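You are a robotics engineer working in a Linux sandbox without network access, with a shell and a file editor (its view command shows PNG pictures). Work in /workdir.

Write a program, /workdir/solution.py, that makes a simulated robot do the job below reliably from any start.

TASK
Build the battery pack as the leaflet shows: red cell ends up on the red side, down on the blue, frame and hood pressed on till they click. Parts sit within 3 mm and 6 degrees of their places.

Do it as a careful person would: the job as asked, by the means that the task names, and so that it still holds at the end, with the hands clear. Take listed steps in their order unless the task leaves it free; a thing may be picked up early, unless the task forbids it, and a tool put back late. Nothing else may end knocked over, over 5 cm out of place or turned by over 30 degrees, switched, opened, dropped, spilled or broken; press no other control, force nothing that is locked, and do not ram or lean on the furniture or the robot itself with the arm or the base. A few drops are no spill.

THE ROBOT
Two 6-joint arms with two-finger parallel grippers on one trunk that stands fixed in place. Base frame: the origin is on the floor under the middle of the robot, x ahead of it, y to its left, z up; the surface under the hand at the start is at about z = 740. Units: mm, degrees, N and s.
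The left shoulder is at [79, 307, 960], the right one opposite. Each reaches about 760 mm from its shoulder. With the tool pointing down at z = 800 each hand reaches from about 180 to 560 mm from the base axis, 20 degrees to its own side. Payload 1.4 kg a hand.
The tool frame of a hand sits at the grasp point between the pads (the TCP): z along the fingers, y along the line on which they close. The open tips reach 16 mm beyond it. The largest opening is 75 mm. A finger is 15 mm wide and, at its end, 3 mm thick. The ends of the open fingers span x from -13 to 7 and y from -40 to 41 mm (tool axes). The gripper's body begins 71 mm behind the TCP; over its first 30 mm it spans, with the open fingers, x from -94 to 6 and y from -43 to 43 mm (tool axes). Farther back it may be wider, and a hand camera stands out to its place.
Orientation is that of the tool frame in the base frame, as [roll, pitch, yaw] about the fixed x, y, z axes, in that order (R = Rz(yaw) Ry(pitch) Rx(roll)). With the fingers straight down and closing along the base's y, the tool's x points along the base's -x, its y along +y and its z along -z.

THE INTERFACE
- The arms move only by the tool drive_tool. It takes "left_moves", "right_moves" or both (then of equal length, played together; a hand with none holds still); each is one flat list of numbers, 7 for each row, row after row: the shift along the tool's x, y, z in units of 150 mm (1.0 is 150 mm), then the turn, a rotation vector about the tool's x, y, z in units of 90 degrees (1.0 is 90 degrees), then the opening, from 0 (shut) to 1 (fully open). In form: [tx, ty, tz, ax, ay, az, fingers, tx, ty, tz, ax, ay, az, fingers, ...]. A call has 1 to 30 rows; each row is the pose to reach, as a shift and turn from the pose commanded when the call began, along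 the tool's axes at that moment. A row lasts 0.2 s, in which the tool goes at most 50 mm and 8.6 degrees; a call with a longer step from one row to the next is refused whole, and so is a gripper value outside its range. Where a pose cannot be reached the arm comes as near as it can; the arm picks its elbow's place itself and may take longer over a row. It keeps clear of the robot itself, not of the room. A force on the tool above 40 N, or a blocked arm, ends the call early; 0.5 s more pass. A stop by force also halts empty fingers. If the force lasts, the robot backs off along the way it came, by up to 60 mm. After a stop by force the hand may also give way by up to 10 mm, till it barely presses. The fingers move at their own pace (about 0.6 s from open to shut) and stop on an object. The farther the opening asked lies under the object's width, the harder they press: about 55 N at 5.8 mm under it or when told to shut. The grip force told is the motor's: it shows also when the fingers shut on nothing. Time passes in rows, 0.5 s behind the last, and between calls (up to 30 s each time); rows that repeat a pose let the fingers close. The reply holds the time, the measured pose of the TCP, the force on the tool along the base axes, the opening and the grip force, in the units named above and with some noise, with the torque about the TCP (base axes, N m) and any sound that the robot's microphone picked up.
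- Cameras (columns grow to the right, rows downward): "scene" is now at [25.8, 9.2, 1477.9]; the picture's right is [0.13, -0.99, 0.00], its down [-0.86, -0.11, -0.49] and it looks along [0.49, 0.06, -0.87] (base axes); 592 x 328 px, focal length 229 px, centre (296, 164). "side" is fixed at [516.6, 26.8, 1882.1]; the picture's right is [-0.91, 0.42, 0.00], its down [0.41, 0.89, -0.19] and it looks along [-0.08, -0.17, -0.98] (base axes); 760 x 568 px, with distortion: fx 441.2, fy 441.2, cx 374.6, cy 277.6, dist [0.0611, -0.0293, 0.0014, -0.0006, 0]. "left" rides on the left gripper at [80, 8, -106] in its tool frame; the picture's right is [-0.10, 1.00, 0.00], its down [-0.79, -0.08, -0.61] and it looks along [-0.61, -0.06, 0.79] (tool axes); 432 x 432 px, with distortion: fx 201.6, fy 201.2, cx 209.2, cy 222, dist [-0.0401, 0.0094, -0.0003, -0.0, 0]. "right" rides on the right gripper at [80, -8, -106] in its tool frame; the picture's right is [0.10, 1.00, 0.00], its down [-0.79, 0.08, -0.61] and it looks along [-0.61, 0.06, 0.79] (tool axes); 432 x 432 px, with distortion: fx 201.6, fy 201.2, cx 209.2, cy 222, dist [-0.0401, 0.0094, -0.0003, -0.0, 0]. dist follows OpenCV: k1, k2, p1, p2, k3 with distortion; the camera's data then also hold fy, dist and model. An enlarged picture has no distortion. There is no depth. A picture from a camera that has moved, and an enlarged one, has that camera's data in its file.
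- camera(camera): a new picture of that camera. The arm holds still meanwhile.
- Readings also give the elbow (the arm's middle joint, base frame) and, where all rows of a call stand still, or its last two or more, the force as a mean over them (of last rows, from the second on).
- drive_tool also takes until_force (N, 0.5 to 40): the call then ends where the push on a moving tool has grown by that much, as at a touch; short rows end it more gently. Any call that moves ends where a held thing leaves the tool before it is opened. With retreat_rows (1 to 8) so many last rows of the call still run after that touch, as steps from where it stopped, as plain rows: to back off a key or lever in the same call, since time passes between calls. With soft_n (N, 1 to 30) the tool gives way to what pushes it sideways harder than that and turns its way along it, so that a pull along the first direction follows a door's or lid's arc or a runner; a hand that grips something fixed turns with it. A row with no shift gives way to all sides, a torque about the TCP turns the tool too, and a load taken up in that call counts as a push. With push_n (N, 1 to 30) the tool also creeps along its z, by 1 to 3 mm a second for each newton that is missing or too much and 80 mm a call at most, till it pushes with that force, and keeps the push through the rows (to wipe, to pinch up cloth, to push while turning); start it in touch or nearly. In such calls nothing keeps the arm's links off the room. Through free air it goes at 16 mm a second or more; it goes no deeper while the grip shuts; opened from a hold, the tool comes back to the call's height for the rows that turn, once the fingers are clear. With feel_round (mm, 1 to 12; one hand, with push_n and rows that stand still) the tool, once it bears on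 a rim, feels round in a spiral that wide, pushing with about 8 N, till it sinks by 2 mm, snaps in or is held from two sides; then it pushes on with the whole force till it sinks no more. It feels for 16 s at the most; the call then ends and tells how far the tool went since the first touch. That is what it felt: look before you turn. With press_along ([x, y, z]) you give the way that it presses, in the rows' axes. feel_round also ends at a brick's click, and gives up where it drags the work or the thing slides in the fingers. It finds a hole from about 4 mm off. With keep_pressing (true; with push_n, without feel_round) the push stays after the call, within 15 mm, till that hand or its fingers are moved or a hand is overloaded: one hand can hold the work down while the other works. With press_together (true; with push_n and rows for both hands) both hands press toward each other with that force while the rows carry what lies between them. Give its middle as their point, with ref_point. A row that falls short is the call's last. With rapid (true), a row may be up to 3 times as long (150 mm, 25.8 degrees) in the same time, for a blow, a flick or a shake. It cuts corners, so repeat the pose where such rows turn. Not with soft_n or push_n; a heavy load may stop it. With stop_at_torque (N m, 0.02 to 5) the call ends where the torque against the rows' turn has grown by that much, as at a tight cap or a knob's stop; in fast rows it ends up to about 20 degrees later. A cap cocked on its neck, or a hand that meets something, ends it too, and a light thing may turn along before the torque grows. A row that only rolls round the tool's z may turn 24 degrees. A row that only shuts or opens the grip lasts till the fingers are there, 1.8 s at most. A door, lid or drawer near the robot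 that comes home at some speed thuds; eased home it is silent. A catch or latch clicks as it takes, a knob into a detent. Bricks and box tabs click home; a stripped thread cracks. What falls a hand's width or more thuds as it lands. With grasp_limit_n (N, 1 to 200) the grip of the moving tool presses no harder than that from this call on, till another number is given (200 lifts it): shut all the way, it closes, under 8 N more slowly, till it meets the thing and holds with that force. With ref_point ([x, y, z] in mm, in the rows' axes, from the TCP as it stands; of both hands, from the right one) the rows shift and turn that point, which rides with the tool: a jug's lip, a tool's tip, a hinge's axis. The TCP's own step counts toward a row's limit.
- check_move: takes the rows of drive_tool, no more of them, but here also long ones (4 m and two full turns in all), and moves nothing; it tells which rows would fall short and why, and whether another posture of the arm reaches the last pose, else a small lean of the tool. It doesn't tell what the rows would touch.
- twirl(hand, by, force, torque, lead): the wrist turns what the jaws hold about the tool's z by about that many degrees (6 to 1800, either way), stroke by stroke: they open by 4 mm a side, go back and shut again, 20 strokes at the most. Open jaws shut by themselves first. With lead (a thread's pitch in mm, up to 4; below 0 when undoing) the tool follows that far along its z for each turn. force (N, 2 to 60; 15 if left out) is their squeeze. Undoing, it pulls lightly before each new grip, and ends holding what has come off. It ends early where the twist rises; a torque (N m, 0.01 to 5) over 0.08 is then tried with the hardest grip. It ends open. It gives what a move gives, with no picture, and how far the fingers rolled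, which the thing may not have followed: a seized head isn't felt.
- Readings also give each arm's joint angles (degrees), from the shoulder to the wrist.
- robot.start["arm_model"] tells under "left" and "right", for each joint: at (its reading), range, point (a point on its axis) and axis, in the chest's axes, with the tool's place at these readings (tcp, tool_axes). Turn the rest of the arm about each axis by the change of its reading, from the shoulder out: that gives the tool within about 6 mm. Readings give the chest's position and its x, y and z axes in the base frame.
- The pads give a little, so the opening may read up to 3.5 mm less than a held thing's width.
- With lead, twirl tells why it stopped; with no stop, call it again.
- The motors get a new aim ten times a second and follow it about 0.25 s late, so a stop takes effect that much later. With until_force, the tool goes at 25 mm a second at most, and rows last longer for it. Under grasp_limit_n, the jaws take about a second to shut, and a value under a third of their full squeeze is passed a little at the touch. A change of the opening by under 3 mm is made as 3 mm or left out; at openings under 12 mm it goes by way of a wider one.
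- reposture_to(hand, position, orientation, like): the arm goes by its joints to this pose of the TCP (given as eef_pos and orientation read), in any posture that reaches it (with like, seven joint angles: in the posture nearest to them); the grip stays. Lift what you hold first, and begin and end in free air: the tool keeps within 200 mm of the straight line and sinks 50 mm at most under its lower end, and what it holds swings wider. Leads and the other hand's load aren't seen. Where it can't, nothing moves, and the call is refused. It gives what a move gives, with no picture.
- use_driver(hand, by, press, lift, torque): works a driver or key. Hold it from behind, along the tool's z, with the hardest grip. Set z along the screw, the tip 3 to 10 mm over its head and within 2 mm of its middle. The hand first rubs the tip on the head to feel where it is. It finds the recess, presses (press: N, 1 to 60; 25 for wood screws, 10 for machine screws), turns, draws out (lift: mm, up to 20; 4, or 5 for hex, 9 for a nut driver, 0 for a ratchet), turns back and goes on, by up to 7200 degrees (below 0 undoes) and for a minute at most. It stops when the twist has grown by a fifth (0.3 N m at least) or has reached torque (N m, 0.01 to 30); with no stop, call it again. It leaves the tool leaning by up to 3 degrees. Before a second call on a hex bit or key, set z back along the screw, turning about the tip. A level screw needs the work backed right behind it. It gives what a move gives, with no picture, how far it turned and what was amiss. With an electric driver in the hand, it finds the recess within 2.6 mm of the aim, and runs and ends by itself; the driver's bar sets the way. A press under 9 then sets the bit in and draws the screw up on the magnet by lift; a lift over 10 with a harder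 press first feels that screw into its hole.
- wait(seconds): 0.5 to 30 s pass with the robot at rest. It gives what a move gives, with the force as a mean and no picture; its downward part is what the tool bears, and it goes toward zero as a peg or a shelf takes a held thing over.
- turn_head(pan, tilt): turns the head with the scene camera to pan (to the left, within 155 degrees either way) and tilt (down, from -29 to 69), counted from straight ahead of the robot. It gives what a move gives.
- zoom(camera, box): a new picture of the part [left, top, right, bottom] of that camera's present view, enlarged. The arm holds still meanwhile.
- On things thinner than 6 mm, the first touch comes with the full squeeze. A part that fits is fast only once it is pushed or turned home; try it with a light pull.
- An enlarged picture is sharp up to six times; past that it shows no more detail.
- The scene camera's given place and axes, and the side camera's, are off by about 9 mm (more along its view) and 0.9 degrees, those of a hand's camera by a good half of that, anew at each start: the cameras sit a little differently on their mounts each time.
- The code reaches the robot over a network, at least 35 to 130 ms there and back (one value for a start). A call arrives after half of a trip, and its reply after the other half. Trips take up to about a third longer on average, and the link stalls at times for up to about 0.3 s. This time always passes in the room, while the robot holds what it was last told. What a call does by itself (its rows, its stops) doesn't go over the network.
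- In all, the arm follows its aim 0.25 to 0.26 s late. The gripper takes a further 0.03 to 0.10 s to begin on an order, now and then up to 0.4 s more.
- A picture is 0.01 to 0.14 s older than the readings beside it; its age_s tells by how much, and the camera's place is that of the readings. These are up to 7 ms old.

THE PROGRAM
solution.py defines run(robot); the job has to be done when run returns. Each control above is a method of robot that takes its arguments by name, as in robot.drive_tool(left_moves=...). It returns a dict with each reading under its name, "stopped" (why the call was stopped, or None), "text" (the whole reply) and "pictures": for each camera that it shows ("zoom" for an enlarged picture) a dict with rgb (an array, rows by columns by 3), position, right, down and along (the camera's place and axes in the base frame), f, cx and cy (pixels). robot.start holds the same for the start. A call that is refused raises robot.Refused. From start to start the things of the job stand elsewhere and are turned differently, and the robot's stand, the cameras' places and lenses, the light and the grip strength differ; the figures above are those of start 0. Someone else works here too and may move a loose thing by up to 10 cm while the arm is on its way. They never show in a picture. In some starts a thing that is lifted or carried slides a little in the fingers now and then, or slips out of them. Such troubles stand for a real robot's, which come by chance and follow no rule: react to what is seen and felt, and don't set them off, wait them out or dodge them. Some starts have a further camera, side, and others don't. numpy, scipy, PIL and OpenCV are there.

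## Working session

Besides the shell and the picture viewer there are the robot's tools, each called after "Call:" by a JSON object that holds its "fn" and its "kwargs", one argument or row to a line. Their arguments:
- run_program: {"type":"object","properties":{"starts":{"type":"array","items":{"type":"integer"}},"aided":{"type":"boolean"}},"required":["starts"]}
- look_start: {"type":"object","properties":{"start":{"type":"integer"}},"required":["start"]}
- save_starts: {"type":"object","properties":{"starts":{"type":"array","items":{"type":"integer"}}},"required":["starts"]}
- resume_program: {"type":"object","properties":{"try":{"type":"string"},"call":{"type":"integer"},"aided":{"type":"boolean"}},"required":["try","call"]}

Start 0 reads:
time_s: 0.0
left_eef_pos: [298.2, 408.3, 973.7]
left_orientation: [179.4, 0.1, -179.8]
left_ft_force: [0.4, 0.6, 0.1]
left_ft_torque: [0.02, 0.01, 0.01]
left_width: 74.9
left_finger_force: 0.1
left_joint angles: [-20.8, 6.3, 0.0, 99.4, 74.0, 90.5, -20.6]
left_elbow: [106.0, 317.1, 1221.9]
right_eef_pos: [211.5, -503.0, 1030.6]
right_orientation: [-179.4, -0.2, 179.8]
right_ft_force: [0.3, -0.1, -0.2]
right_ft_torque: [-0.02, 0.0, 0.01]
right_width: 74.9
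right_finger_force: 0.0
right_joint angles: [-45.7, 2.8, 0.0, 90.2, 86.7, 90.6, -45.5]
right_elbow: [83.0, -323.8, 1223.9]
chest position: [-0.1, 0.2, 959.9]
chest axes: [[1.0, -0.0002, 0.0], [0.0002, 1.0, 0.0], [0.0, 0.0, 1.0]]
head pan, tilt: [7.3, 60.5]
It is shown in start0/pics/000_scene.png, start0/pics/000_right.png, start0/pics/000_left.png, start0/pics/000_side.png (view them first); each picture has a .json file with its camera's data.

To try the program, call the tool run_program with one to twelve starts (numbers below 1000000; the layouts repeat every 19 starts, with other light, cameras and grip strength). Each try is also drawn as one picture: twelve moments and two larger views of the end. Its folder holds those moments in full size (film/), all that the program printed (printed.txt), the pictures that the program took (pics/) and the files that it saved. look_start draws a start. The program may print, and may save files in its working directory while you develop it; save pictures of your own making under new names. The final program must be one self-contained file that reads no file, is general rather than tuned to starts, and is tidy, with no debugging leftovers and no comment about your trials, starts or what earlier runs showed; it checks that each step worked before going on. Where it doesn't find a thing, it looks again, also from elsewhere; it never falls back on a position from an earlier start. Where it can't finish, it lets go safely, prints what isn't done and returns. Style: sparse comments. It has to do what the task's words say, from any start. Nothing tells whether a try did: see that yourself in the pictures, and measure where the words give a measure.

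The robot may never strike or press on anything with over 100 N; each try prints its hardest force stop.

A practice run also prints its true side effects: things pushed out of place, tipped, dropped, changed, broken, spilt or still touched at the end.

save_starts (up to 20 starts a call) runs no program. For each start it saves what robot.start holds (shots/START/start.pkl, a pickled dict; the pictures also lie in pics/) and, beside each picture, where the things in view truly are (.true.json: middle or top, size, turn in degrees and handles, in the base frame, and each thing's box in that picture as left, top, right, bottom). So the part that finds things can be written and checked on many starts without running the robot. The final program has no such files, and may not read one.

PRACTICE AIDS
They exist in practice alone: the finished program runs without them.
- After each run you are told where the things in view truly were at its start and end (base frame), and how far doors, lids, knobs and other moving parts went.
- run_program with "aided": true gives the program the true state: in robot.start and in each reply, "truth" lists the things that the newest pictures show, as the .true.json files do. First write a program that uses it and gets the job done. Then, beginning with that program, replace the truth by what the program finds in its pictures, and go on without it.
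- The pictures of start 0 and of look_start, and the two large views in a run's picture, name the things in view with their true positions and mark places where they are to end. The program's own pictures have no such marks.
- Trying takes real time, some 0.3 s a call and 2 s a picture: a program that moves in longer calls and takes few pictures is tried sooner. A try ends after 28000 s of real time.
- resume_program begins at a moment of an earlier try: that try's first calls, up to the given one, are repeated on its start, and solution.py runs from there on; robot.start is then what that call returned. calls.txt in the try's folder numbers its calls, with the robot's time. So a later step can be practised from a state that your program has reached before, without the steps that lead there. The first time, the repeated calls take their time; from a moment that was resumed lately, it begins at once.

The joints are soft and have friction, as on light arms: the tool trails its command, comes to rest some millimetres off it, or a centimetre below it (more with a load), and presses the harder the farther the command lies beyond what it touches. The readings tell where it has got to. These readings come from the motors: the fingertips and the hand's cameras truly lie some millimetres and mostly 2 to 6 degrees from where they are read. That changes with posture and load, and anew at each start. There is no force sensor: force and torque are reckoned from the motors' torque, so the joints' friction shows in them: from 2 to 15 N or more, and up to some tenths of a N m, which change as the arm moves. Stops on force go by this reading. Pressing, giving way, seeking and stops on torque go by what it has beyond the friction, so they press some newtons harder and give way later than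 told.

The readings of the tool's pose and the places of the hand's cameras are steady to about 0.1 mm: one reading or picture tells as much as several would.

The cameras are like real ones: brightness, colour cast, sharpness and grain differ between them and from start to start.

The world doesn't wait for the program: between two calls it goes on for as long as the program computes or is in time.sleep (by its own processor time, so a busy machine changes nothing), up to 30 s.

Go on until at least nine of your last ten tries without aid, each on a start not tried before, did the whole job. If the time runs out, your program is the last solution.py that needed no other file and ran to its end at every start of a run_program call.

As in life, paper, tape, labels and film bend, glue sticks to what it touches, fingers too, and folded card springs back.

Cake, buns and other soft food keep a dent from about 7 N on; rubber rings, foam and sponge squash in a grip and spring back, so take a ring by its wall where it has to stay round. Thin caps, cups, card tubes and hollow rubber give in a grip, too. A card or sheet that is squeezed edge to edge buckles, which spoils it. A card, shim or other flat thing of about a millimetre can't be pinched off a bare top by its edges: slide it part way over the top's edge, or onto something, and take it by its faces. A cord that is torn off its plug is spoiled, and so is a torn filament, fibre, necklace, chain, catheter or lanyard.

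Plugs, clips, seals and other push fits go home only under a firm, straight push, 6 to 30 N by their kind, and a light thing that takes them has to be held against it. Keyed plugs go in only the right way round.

```bash
cd /workdir; ls -laR . | head -50; for f in start0/pics/*.json; do echo $f; cat $f; echo; done; nproc; python3 -V
```

```text
.:
total 16
drwxr-xr-x  4 agent agent 4096 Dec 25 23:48 .
drwxr-xr-x 22 root  root  4096 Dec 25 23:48 ..
drwxr-xr-x  2 agent agent 4096 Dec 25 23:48 pics
drwxr-xr-x  3 agent agent 4096 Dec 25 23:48 start0

./pics:
total 8
drwxr-xr-x 2 agent agent 4096 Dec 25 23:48 .
drwxr-xr-x 4 agent agent 4096 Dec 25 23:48 ..

./start0:
total 12
drwxr-xr-x 3 agent agent 4096 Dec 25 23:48 .
drwxr-xr-x 4 agent agent 4096 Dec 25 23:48 ..
drwxr-xr-x 2 agent agent 4096 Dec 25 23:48 pics

./start0/pics:
total 1364
drwxr-xr-x 2 agent agent   4096 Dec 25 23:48 .
drwxr-xr-x 3 agent agent   4096 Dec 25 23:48 ..
-rw-r--r-- 1 agent agent    274 Jan  1  1970 000_left.json
-rw-r--r-- 1 agent agent 307920 Jan  1  1970 000_left.png
-rw-r--r-- 1 agent agent    273 Jan  1  1970 000_right.json
-rw-r--r-- 1 agent agent 210346 Jan  1  1970 000_right.png
-rw-r--r-- 1 agent agent    188 Jan  1  1970 000_scene.json
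-rw-r--r-- 1 agent agent 286628 Jan  1  1970 000_scene.png
-rw-r--r-- 1 agent agent    274 Jan  1  1970 000_side.json
-rw-r--r-- 1 agent agent 558411 Jan  1  1970 000_side.png
start0/pics/000_left.json
{"position": [218.0, 415.7, 1079.5], "right": [0.0952, 0.9954, 0.0102], "down": [0.7864, -0.0815, 0.6123], "along": [0.6103, -0.0503, -0.7906], "f": 201.6, "cx": 209.2, "cy": 222.0, "fy": 201.2, "dist": [-0.0401, 0.0094, -0.0003, -0.0, 0], "model": "radial", "age_s": 0.095}
start0/pics/000_right.json
{"position": [132.7, -509.0, 1136.9], "right": [-0.0926, 0.9956, -0.01], "down": [0.7904, 0.0796, 0.6074], "along": [0.6056, 0.0483, -0.7943], "f": 201.6, "cx": 209.2, "cy": 222.0, "fy": 201.2, "dist": [-0.0401, 0.0094, -0.0003, -0.0, 0], "model": "radial", "age_s": 0.097}
start0/pics/000_scene.json
{"position": [25.8, 9.2, 1477.9], "right": [0.1274, -0.9919, 0.0], "down": [-0.863, -0.1108, -0.493], "along": [0.489, 0.0628, -0.87], "f": 229.0, "cx": 296.0, "cy": 164.0, "age_s": 0.082}
start0/pics/000_side.json
{"position": [516.6, 26.8, 1882.1], "right": [-0.9085, 0.4179, 0.0], "down": [0.4105, 0.8923, -0.1878], "along": [-0.0785, -0.1706, -0.9822], "f": 441.2, "cx": 374.6, "cy": 277.6, "fy": 441.2, "dist": [0.0611, -0.0293, 0.0014, -0.0006, 0], "model": "radial", "age_s": 0.076}
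2
Python 3.13.15
```

View /workdir/start0/pics/000_scene.png

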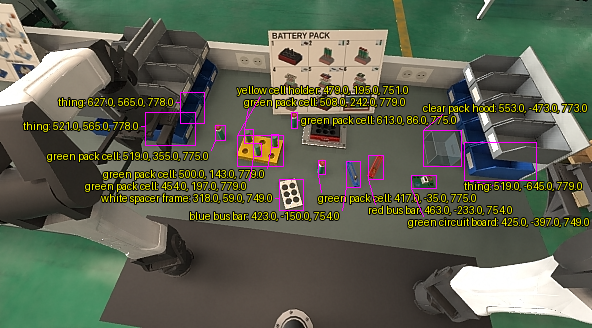

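View /workdir/start0/pics/000_side.png

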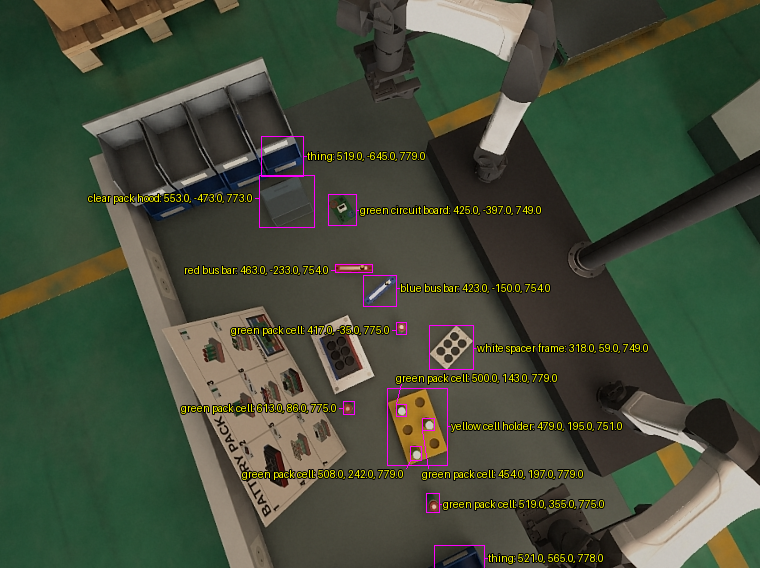

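View /workdir/start0/pics/000_left.png

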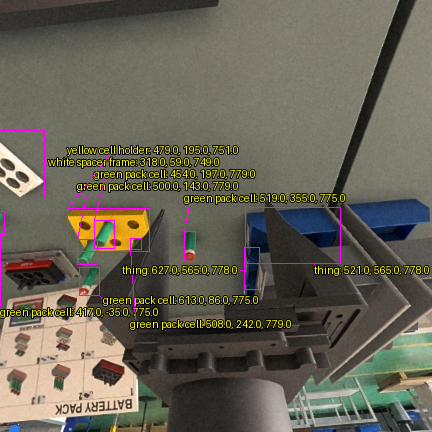

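View /workdir/start0/pics/000_right.png

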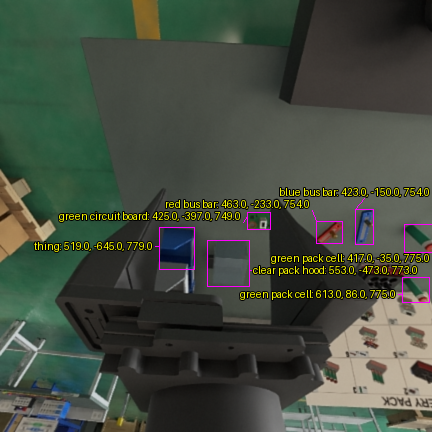

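Call:
{"fn": "save_starts", "kwargs": {
  "starts": [0,1,2,3,4,5,6,7,8,9,10,11,12,13,14,15,16,17,18]
}}

```text
shots/0: start.pkl, pics/000_scene.true.json, pics/000_right.true.json, pics/000_left.true.json, pics/000_side.true.json
shots/1: start.pkl, pics/000_scene.true.json, pics/000_right.true.json, pics/000_left.true.json, pics/000_side.true.json
shots/2: start.pkl, pics/000_scene.true.json, pics/000_right.true.json, pics/000_left.true.json, pics/000_side.true.json
shots/3: start.pkl, pics/000_scene.true.json, pics/000_right.true.json, pics/000_left.true.json, pics/000_side.true.json
shots/4: start.pkl, pics/000_scene.true.json, pics/000_right.true.json, pics/000_left.true.json, pics/000_side.true.json
shots/5: start.pkl, pics/000_scene.true.json, pics/000_right.true.json, pics/000_left.true.json, pics/000_side.true.json
shots/6: start.pkl, pics/000_scene.true.json, pics/000_right.true.json, pics/000_left.true.json, pics/000_side.true.json
shots/7: start.pkl, pics/000_scene.true.json, pics/000_right.true.json, pics/000_left.true.json, pics/000_side.true.json
shots/8: start.pkl, pics/000_scene.true.json, pics/000_right.true.json, pics/000_left.true.json, pics/000_side.true.json
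shots/9: start.pkl, pics/000_scene.true.json, pics/000_right.true.json, pics/000_left.true.json, pics/000_side.true.json
shots/10: start.pkl, pics/000_scene.true.json, pics/000_right.true.json, pics/000_left.true.json, pics/000_side.true.json
shots/11: start.pkl, pics/000_scene.true.json, pics/000_right.true.json, pics/000_left.true.json, pics/000_side.true.json
shots/12: start.pkl, pics/000_scene.true.json, pics/000_right.true.json, pics/000_left.true.json, pics/000_side.true.json
shots/13: start.pkl, pics/000_scene.true.json, pics/000_right.true.json, pics/000_left.true.json, pics/000_side.true.json
shots/14: start.pkl, pics/000_scene.true.json, pics/000_right.true.json, pics/000_left.true.json, pics/000_side.true.json
shots/15: start.pkl, pics/000_scene.true.json, pics/000_right.true.json, pics/000_left.true.json, pics/000_side.true.json
shots/16: start.pkl, pics/000_scene.true.json, pics/000_right.true.json, pics/000_left.true.json, pics/000_side.true.json
shots/17: start.pkl, pics/000_scene.true.json, pics/000_right.true.json, pics/000_left.true.json, pics/000_side.true.json
shots/18: start.pkl, pics/000_scene.true.json, pics/000_right.true.json, pics/000_left.true.json, pics/000_side.true.json
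```

```bash
cd /workdir; cat > solution.py <<'EOF'
import numpy as np, pickle
def run(robot):
    print({k:v for k,v in robot.start.items() if k!='pictures'})
    for box in ([265,25,395,115],[270,35,330,70],[310,35,370,70],[330,35,390,70],[270,62,330,100],[310,62,370,100],[330,62,390,100],[295,110,355,155],[225,115,305,215],[335,140,450,200],[410,120,480,190]):
        r=robot.zoom(camera='scene',box=box)
        print(r['text'])
    for box in ([160,300,350,530],[300,310,380,395],[380,310,480,470],[250,165,400,315]):
        r=robot.zoom(camera='side',box=box)
EOF
```

```text
(no output)
```

Call:
{"fn": "run_program", "kwargs": {
  "starts": [0],
  "aided": true
}}

```text
start 0: the program ran to its end; ended at 1 s after 15 calls; force stops 0; side effects: none; picture: runs/002_start0/film.png
truly, at the start (base frame, mm): green pack cell middle [613.0, 86.0, 775.0], turned -39.0 degrees; green pack cell middle [519.0, 355.0, 775.0], turned -179.0 degrees; green pack cell middle [417.0, -35.0, 775.0], turned 68.0 degrees; green pack cell middle [500.0, 143.0, 779.0], turned -95.0 degrees; green pack cell middle [454.0, 197.0, 779.0], turned -95.0 degrees; green pack cell middle [508.0, 242.0, 779.0], turned -95.0 degrees; red bus bar middle [463.0, -233.0, 754.0], turned -24.0 degrees; blue bus bar middle [423.0, -150.0, 754.0], turned -162.0 degrees; green circuit board middle [425.0, -397.0, 749.0], turned 97.0 degrees; white spacer frame middle [318.0, 59.0, 749.0], turned -158.0 degrees; clear pack hood middle [553.0, -473.0, 773.0], turned 1.0 degrees; thing middle [521.0, 565.0, 778.0], turned -90.0 degrees; yellow cell holder middle [479.0, 195.0, 751.0], turned -95.0 degrees; thing middle [627.0, 565.0, 778.0], turned -90.0 degrees; thing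 middle [519.0, -645.0, 779.0], turned -90.0 degrees
truly, at the end (base frame, mm): green pack cell middle [613.0, 86.0, 775.0], turned -39.0 degrees; green pack cell middle [519.0, 355.0, 775.0], turned -179.0 degrees; green pack cell middle [417.0, -35.0, 775.0], turned 68.0 degrees; green pack cell middle [500.0, 143.0, 779.0], turned -95.0 degrees; green pack cell middle [454.0, 197.0, 779.0], turned -95.0 degrees; green pack cell middle [508.0, 242.0, 779.0], turned -95.0 degrees; red bus bar middle [463.0, -233.0, 754.0], turned -24.0 degrees; blue bus bar middle [423.0, -150.0, 754.0], turned -162.0 degrees; green circuit board middle [425.0, -397.0, 749.0], turned 97.0 degrees; white spacer frame middle [318.0, 59.0, 749.0], turned -158.0 degrees; clear pack hood middle [553.0, -473.0, 773.0], turned 1.0 degrees; thing middle [521.0, 565.0, 778.0], turned -90.0 degrees; yellow cell holder middle [479.0, 195.0, 751.0], turned -95.0 degrees; thing middle [627.0, 565.0, 778.0], turned -90.0 degrees; thing middle [519.0, -645.0, 779.0], turned -90.0 degrees
.0, 805.0]}, {'name': 'thing', 'centre': [521.0, 565.0, 778.0], 'size': [159.0, 99.0, 75.0], 'yaw': -90.0, 'tilt': 0, 'foot_top_z': [740.0, 815.0]}, {'name': 'yellow cell holder', 'centre': [479.0, 195.0, 751.0], 'size': [150.0, 100.0, 22.0], 'yaw': -95.0, 'tilt': 0, 'foot_top_z': [740.0, 762.0]}, {'name': 'thing', 'centre': [627.0, 565.0, 778.0], 'size': [159.0, 99.0, 75.0], 'yaw': -90.0, 'tilt': 0, 'foot_top_z': [740.0, 815.0]}, {'name': 'thing', 'centre': [519.0, -645.0, 779.0], 'size': [162.0, 106.0, 80.0], 'yaw': -90.0, 'tilt': 3, 'foot_top_z': [736.0, 821.0]}], 'arm_model': {'left': {'at': [-20.82, 6.27, 0.0, 99.36, 74.03, 90.48, -20.58], 'range': [[-148.0, 173.0], [-88.0, 118.0], [0.0, 0.0], [2.0, 175.0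], [-88.0, 88.0], [2.0, 178.0], [-118.0, 118.0]], 'point': [[60.0, 300.0, -40.9], [78.7, 307.1, 0.0], [78.7, 307.1, 0.0], [105.6, 317.3, 262.4], [341.3, 406.9, 254.2], [378.6, 421.1, 180.4], [341.8, 407.4, 144.9]], 'axis': [[0.0, 0.0, -1.0], [-0.3554, 0.9347, 0.0], [0.0, 0.0, 0.0], [-0.3554, 0.9347, 0.0], [-0.3554, 0.9347, 0.0], [0.9347, 0.3554, 0.0059], [-0.0025, -0.01, 0.9999]], 'slides': [False, False, False, False, False, False, False], 'tcp': [298.1, 408.6, 13.8], 'tool_axes': [[-1.0, -0.0041, -0.0026], [-0.0041, 0.9999, 0.01], [0.0025, 0.01, -0.9999]]}, 'right': {'at': [-45.71, 2.79, 0.0, 90.25, 86.66, 90.59, -45.53], 'range': [[-148.0, 173.0], [-88.0, 118.0], [0.0, 0.0], [2.0, 175.0], [-88.0, 88.0], [2.0, 178.0], [-118.0, 118.0]], 'point': [[60.0, -300.0, -40.9], [74.0, -314.3, 0.0], [74.0, -314.3, 0.0], [83.0, -323.5, 263.7], [256.0, -500.9, 310.6], [283.9, -529.5, 236.8], [256.1, -501.6, 201.3]], 'axis': [[0.0, 0.0, 1.0], [0.7158, 0.6983, 0.0], [0.0, 0.0, 0.0], [0.7158, 0.6983, 0.0], [0.7158, 0.6983, 0.0], [-0.6983, 0.7158, -0.0053], [-0.0037, -0.011, -0.9999]], 'slides': [False, False, False, False, False, False, False], 'tcp': [211.7, -502.9, 70.5], 'tool_axes': [[-1.0, 0.0033, 0.0037], [0.0032, 0.9999, -0.0111], [-0.0037, -0.011, -0.9999]]}}}
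3.65 times; it has an f, cx and cy of its own
9.37 times; it has an f, cx and cy of its own
9.37 times; it has an f, cx and cy of its own
9.37 times; it has an f, cx and cy of its own
8.63 times; it has an f, cx and cy of its own
8.63 times; it has an f, cx and cy of its own
8.63 times; it has an f, cx and cy of its own
7.29 times; it has an f, cx and cy of its own
3.28 times; it has an f, cx and cy of its own
5.15 times; it has an f, cx and cy of its own
4.69 times; it has an f, cx and cy of its own
```

```bash
cd /workdir; ls -R runs/002_start0 | head -70; cat runs/002_start0/printed.txt | head -c 6000; echo; cat runs/002_start0/calls.txt; cat shots/0/pics/000_scene.true.json
```

```text
runs/002_start0:
calls.txt
film
film.png
pics
printed.txt
solution.py

runs/002_start0/film:
00_0s.png
01_0s.png
02_0s.png
03_0s.png
04_0s.png
05_0s.png
06_1s.png
07_1s.png
08_1s.png
09_1s.png
10_1s.png
11_1s.png

runs/002_start0/pics:
000_left.json
000_left.png
000_right.json
000_right.png
000_scene.json
000_scene.png
000_side.json
000_side.png
001_zoom.json
001_zoom.png
002_zoom.json
002_zoom.png
003_zoom.json
003_zoom.png
004_zoom.json
004_zoom.png
005_zoom.json
005_zoom.png
006_zoom.json
006_zoom.png
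007_zoom.json
007_zoom.png
008_zoom.json
008_zoom.png
009_zoom.json
009_zoom.png
010_zoom.json
010_zoom.png
011_zoom.json
011_zoom.png
012_zoom.json
012_zoom.png
013_zoom.json
013_zoom.png
014_zoom.json
014_zoom.png
015_zoom.json
015_zoom.png
{'stopped': None, 'text': 'time_s: 0.0\nleft_eef_pos: [298.2, 408.3, 973.7]\nleft_orientation: [179.4, 0.1, -179.8]\nleft_ft_force: [0.4, 0.6, 0.1]\nleft_ft_torque: [0.02, 0.01, 0.01]\nleft_width: 74.9\nleft_finger_force: 0.1\nleft_joint angles: [-20.8, 6.3, 0.0, 99.4, 74.0, 90.5, -20.6]\nleft_elbow: [106.0, 317.1, 1221.9]\nright_eef_pos: [211.5, -503.0, 1030.6]\nright_orientation: [-179.4, -0.2, 179.8]\nright_ft_force: [0.3, -0.1, -0.2]\nright_ft_torque: [-0.02, 0.0, 0.01]\nright_width: 74.9\nright_finger_force: 0.0\nright_joint angles: [-45.7, 2.8, 0.0, 90.2, 86.7, 90.6, -45.5]\nright_elbow: [83.0, -323.8, 1223.9]\nchest position: [-0.1, 0.2, 959.9]\nchest axes: [[1.0, -0.0002, 0.0], [0.0002, 1.0, 0.0], [0.0, 0.0, 1.0]]\nhead pan, tilt: [7.3, 60.5]', 'time_s': 0.0, 'left_eef_pos': [298.2, 408.3, 973.7], 'left_orientation': [179.4, 0.1, -179.8], 'left_ft_force': [0.4, 0.6, 0.1], 'left_ft_torque': [0.02, 0.01, 0.01], 'left_width': 74.9, 'left_finger_force': 0.1, 'left_joint angles': [-20.8, 6.3, 0.0, 99.4, 74.0, 90.5, -20.6], 'left_elbow': [106.0, 317.1, 1221.9], 'right_eef_pos': [211.5, -503.0, 1030.6], 'right_orientation': [-179.4, -0.2, 179.8], 'right_ft_force': [0.3, -0.1, -0.2], 'right_ft_torque': [-0.02, 0.0, 0.01], 'right_width': 74.9, 'right_finger_force': 0.0, 'right_joint angles': [-45.7, 2.8, 0.0, 90.2, 86.7, 90.6, -45.5], 'right_elbow': [83.0, -323.8, 1223.9], 'chest position': [-0.1, 0.2, 959.9], 'chest axes': [[1.0, -0.0002, 0.0], [0.0002, 1.0, 0.0], [0.0, 0.0, 1.0]], 'head pan, tilt': [7.3, 60.5], 'truth': [{'name': 'green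 pack cell', 'centre': [613.0, 86.0, 775.0], 'size': [21.0, 21.0, 70.0], 'yaw': -39.0, 'tilt': 0, 'foot_top_z': [740.0, 810.0]}, {'name': 'green pack cell', 'centre': [519.0, 355.0, 775.0], 'size': [21.0, 21.0, 70.0], 'yaw': -179.0, 'tilt': 0, 'foot_top_z': [740.0, 810.0]}, {'name': 'green pack cell', 'centre': [417.0, -35.0, 775.0], 'size': [21.0, 21.0, 70.0], 'yaw': 68.0, 'tilt': 0, 'foot_top_z': [740.0, 810.0]}, {'name': 'green pack cell', 'centre': [500.0, 143.0, 779.0], 'size': [21.0, 21.0, 70.0], 'yaw': -95.0, 'tilt': 180, 'foot_top_z': [744.0, 814.0]}, {'name': 'green pack cell', 'centre': [454.0, 197.0, 779.0], 'size': [21.0, 21.0, 70.0], 'yaw': -95.0, 'tilt': 180, 'foot_top_z': [744.0, 814.0]}, {'name': 'green pack cell', 'centre': [508.0, 242.0, 779.0], 'size': [21.0, 21.0, 70.0], 'yaw': -95.0, 'tilt': 180, 'foot_top_z': [744.0, 814.0]}, {'name': 'red bus bar', 'centre': [463.0, -233.0, 754.0], 'size': [99.0, 20.0, 28.0], 'yaw': -24.0, 'tilt': 0, 'foot_top_z': [740.0, 768.0]}, {'name': 'blue bus bar', 'centre': [423.0, -150.0, 754.0], 'size': [99.0, 20.0, 28.0], 'yaw': -162.0, 'tilt': 0, 'foot_top_z': [740.0, 768.0]}, {'name': 'green circuit board', 'centre': [425.0, -397.0, 749.0], 'size': [72.0, 48.0, 19.0], 'yaw': 97.0, 'tilt': 0, 'foot_top_z': [740.0, 759.0]}, {'name': 'white spacer frame', 'centre': [318.0, 59.0, 749.0], 'size': [100.0, 57.0, 19.0], 'yaw': -158.0, 'tilt': 0, 'foot_top_z': [740.0, 759.0]}, {'name': 'clear pack hood', 'centre': [553.0, -473.0, 773.0], 'size': [108.0, 65.0, 99.0], 'yaw': 1.0, 'tilt': 90, 'foot_top_z': [740.0, 805.0]}, {'name': 'thing', 'centre': [521.0, 565.0, 778.0], 'size': [159.0, 99.0, 75.0], 'yaw': -90.0, 'tilt': 0, 'foot_top_z': [740.0, 815.0]}, {'name': 'yellow cell holder', 'centre': [479.0, 195.0, 751.0], 'size': [150.0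, 100.0, 22.0], 'yaw': -95.0, 'tilt': 0, 'foot_top_z': [740.0, 762.0]}, {'name': 'thing', 'centre': [627.0, 565.0, 778.0], 'size': [159.0, 99.0, 75.0], 'yaw': -90.0, 'tilt': 0, 'foot_top_z': [740.0, 815.0]}, {'name': 'thing', 'centre': [519.0, -645.0, 779.0], 'size': [162.0, 106.0, 80.0], 'yaw': -90.0, 'tilt': 3, 'foot_top_z': [736.0, 821.0]}], 'arm_model': {'left': {'at': [-20.82, 6.27, 0.0, 99.36, 74.03, 90.48, -20.58], 'range': [[-148.0, 173.0], [-88.0, 118.0], [0.0, 0.0], [2.0, 175.0], [-88.0, 88.0], [2.0, 178.0], [-118.0, 118.0]], 'point': [[60.0, 300.0, -40.9], [78.7, 307.1, 0.0], [78.7, 307.1, 0.0], [105.6, 317.3, 262.4], [341.3, 406.9, 254.2], [378.6, 421.1, 180.4], [341.8, 407.4, 144.9]], 'axis': [[0.0, 0.0, -1.0], [-0.3554, 0.9347, 0.0], [0.0, 0.0, 0.0], [-0.3554, 0.9347, 0.0], [-0.3554, 0.9347, 0.0], [0.9347, 0.3554, 0.0059], [-0.0025, -0.01, 0.9999]], 'slides': [False, False, False, False, False, False, False], 'tcp': [298.1, 408.6, 13.8], 'tool_axes': [[-1.0, -0.0041, -0.0026], [-0.0041, 0.9999, 0.01], [0.0025, 0.01, -0.9999]]}, 'right': {'at': [-45.71, 2.79, 0.0, 90.25, 86.66, 90.59, -45.53], 'range': [[-148.0, 173.0], [-88.0, 118.0], [0.0, 0.0], [2.0, 175.0], [-88.0, 88.0], [2.0, 178.0], [-118.0, 118.0]], 'point': [[60.0, -300.0, -40.9], [74.0, -314.3, 0.0], [74.0, -314.3, 0.0], [83.0, -323.5, 263.7], [256.0, -500.9, 310.6], [283.9, -529.5, 236.8], [256.1, -501.6, 201.3]], 'axis': [[0.0, 0.0, 1.0], [0.7158, 0.6983, 0.0], [0.0, 0.0, 0.0], [0.7158, 0.6983, 0.0], [0.7158, 0.6983, 0.0], [-0.6983, 0.7158, -0.0053], [-0.0037, -0.011, -0.9999]], 'slides': [False, False, False, False, False, False, False], 'tcp': [211.7, -502.9, 70.5], 'tool_axes': [[-1.0, 0.0033, 0.0037], [0.0032, 0.9999, -0.0111], [-0.0037, -0.011, -0.9999]]}}}
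3.65 times; it has an f, cx and cy of its own
9.37 times; it has an f, cx and cy of its own
9.37 times; it has an f, cx and cy of its own
9.37 times; it has an f, cx and cy of its own
8.63 times; it has an f, cx and cy of its own
8.63 times; it has an f, cx and cy of its own
8.63 times; it has an f, cx and cy of its own
7.29 times; it has an f, cx and cy of its own
3.28 times; it has an f, cx and cy of its own
5.15 times; it has an f, cx and cy of its own
4.69 times; it has an f, cx and cy of its own

1 0.1 s zoom
2 0.1 s zoom
3 0.2 s zoom
4 0.3 s zoom
5 0.3 s zoom
6 0.5 s zoom
7 0.6 s zoom
8 0.6 s zoom
9 0.7 s zoom
10 0.8 s zoom
11 0.9 s zoom
12 0.9 s zoom
13 1.0 s zoom
14 1.1 s zoom
15 1.2 s zoom
{"time_s": 0.0, "things": [{"name": "green pack cell", "centre": [613.0, 86.0, 775.0], "size": [21.0, 21.0, 70.0], "yaw": -39.0, "tilt": 0, "foot_top_z": [740.0, 810.0], "box": [291, 112, 297, 128]}, {"name": "green pack cell", "centre": [519.0, 355.0, 775.0], "size": [21.0, 21.0, 70.0], "yaw": -179.0, "tilt": 0, "foot_top_z": [740.0, 810.0], "box": [215, 125, 225, 140]}, {"name": "green pack cell", "centre": [417.0, -35.0, 775.0], "size": [21.0, 21.0, 70.0], "yaw": 68.0, "tilt": 0, "foot_top_z": [740.0, 810.0], "box": [318, 160, 325, 174]}, {"name": "green pack cell", "centre": [500.0, 143.0, 779.0], "size": [21.0, 21.0, 70.0], "yaw": -95.0, "tilt": 180, "foot_top_z": [744.0, 814.0], "box": [271, 134, 278, 147]}, {"name": "green pack cell", "centre": [454.0, 197.0, 779.0], "size": [21.0, 21.0, 70.0], "yaw": -95.0, "tilt": 180, "foot_top_z": [744.0, 814.0], "box": [253, 143, 261, 156]}, {"name": "green pack cell", "centre": [508.0, 242.0, 779.0], "size": [21.0, 21.0, 70.0], "yaw": -95.0, "tilt": 180, "foot_top_z": [744.0, 814.0], "box": [244, 129, 253, 143]}, {"name": "red bus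 bar", "centre": [463.0, -233.0, 754.0], "size": [99.0, 20.0, 28.0], "yaw": -24.0, "tilt": 0, "foot_top_z": [740.0, 768.0], "box": [368, 155, 383, 179]}, {"name": "blue bus bar", "centre": [423.0, -150.0, 754.0], "size": [99.0, 20.0, 28.0], "yaw": -162.0, "tilt": 0, "foot_top_z": [740.0, 768.0], "box": [346, 161, 360, 187]}, {"name": "green circuit board", "centre": [425.0, -397.0, 749.0], "size": [72.0, 48.0, 19.0], "yaw": 97.0, "tilt": 0, "foot_top_z": [740.0, 759.0], "box": [411, 175, 436, 188]}, {"name": "white spacer frame", "centre": [318.0, 59.0, 749.0], "size": [100.0, 57.0, 19.0], "yaw": -158.0, "tilt": 0, "foot_top_z": [740.0, 759.0], "box": [279, 179, 303, 210]}, {"name": "clear pack hood", "centre": [553.0, -473.0, 773.0], "size": [108.0, 65.0, 99.0], "yaw": 1.0, "tilt": 90, "foot_top_z": [740.0, 805.0], "box": [423, 130, 461, 166]}, {"name": "thing", "centre": [521.0, 565.0, 778.0], "size": [159.0, 99.0, 75.0], "yaw": -90.0, "tilt": 0, "foot_top_z": [740.0, 815.0], "box": [145, 112, 195, 145]}, {"name": "yellow cell holder", "centre": [479.0, 195.0, 751.0], "size": [150.0, 100.0, 22.0], "yaw": -95.0, "tilt": 0, "foot_top_z": [740.0, 762.0], "box": [237, 135, 283, 166]}, {"name": "thing", "centre": [627.0, 565.0, 778.0], "size": [159.0, 99.0, 75.0], "yaw": -90.0, "tilt": 0, "foot_top_z": [740.0, 815.0], "box": [180, 92, 204, 123]}, {"name": "thing", "centre": [519.0, -645.0, 779.0], "size": [162.0, 106.0, 80.0], "yaw": -90.0, "tilt": 3, "foot_top_z": [736.0, 821.0], "box": [464, 142, 536, 180]}]}
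```

View /workdir/runs/002_start0/film.png

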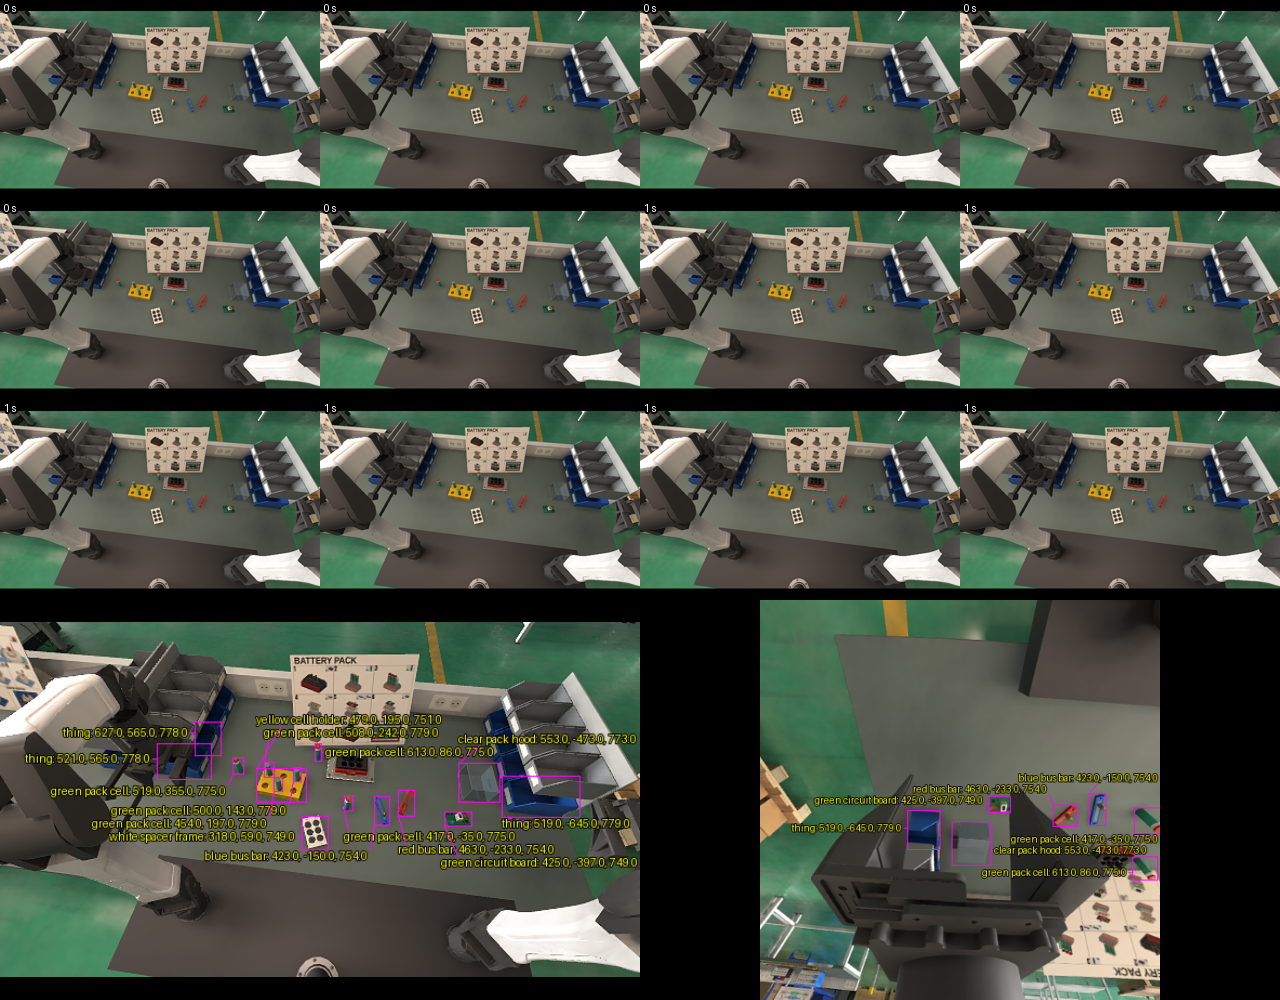

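View /workdir/runs/002_start0/pics/001_zoom.png

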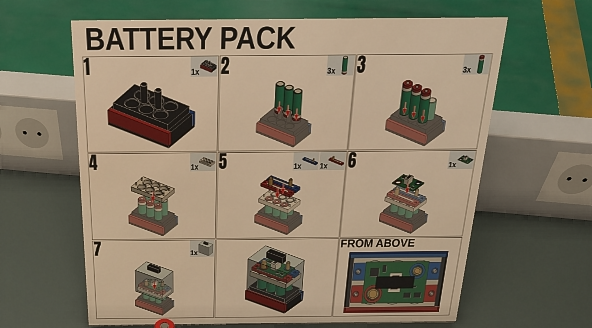

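```bash
cd /workdir; cat > mont.py <<'EOF'
import sys
from PIL import Image
def mont(files,out,cols=2,scale=1.0):
    ims=[Image.open(f).convert('RGB') for f in files]
    ims=[i.resize((int(i.width*scale),int(i.height*scale)),Image.LANCZOS) for i in ims]
    w=max(i.width for i in ims);h=max(i.height for i in ims)
    rows=(len(ims)+cols-1)//cols
    M=Image.new('RGB',(w*cols,h*rows))
    for k,i in enumerate(ims): M.paste(i,((k%cols)*w,(k//cols)*h))
    M.save(out)
if __name__=='__main__':
    mont(sys.argv[4:],sys.argv[1],int(sys.argv[2]),float(sys.argv[3]))
EOF
P=runs/002_start0/pics; python3 mont.py /tmp/a.png 3 1 $P/00[2-7]_zoom.png;  python3 mont.py /tmp/b.png 2 1 $P/00[89]_zoom.png $P/01[01]_zoom.png; python3 mont.py /tmp/c.png 2 1 $P/01[2-5]_zoom.png; cat $P/008_zoom.json
```

```text
{"position": [25.8, 9.2, 1477.9], "right": [0.1276, -0.9918, 0.0], "down": [-0.8629, -0.111, -0.493], "along": [0.489, 0.0629, -0.87], "f": 1669.5, "cx": 84.6, "cy": 393.6, "age_s": 0.093}
```

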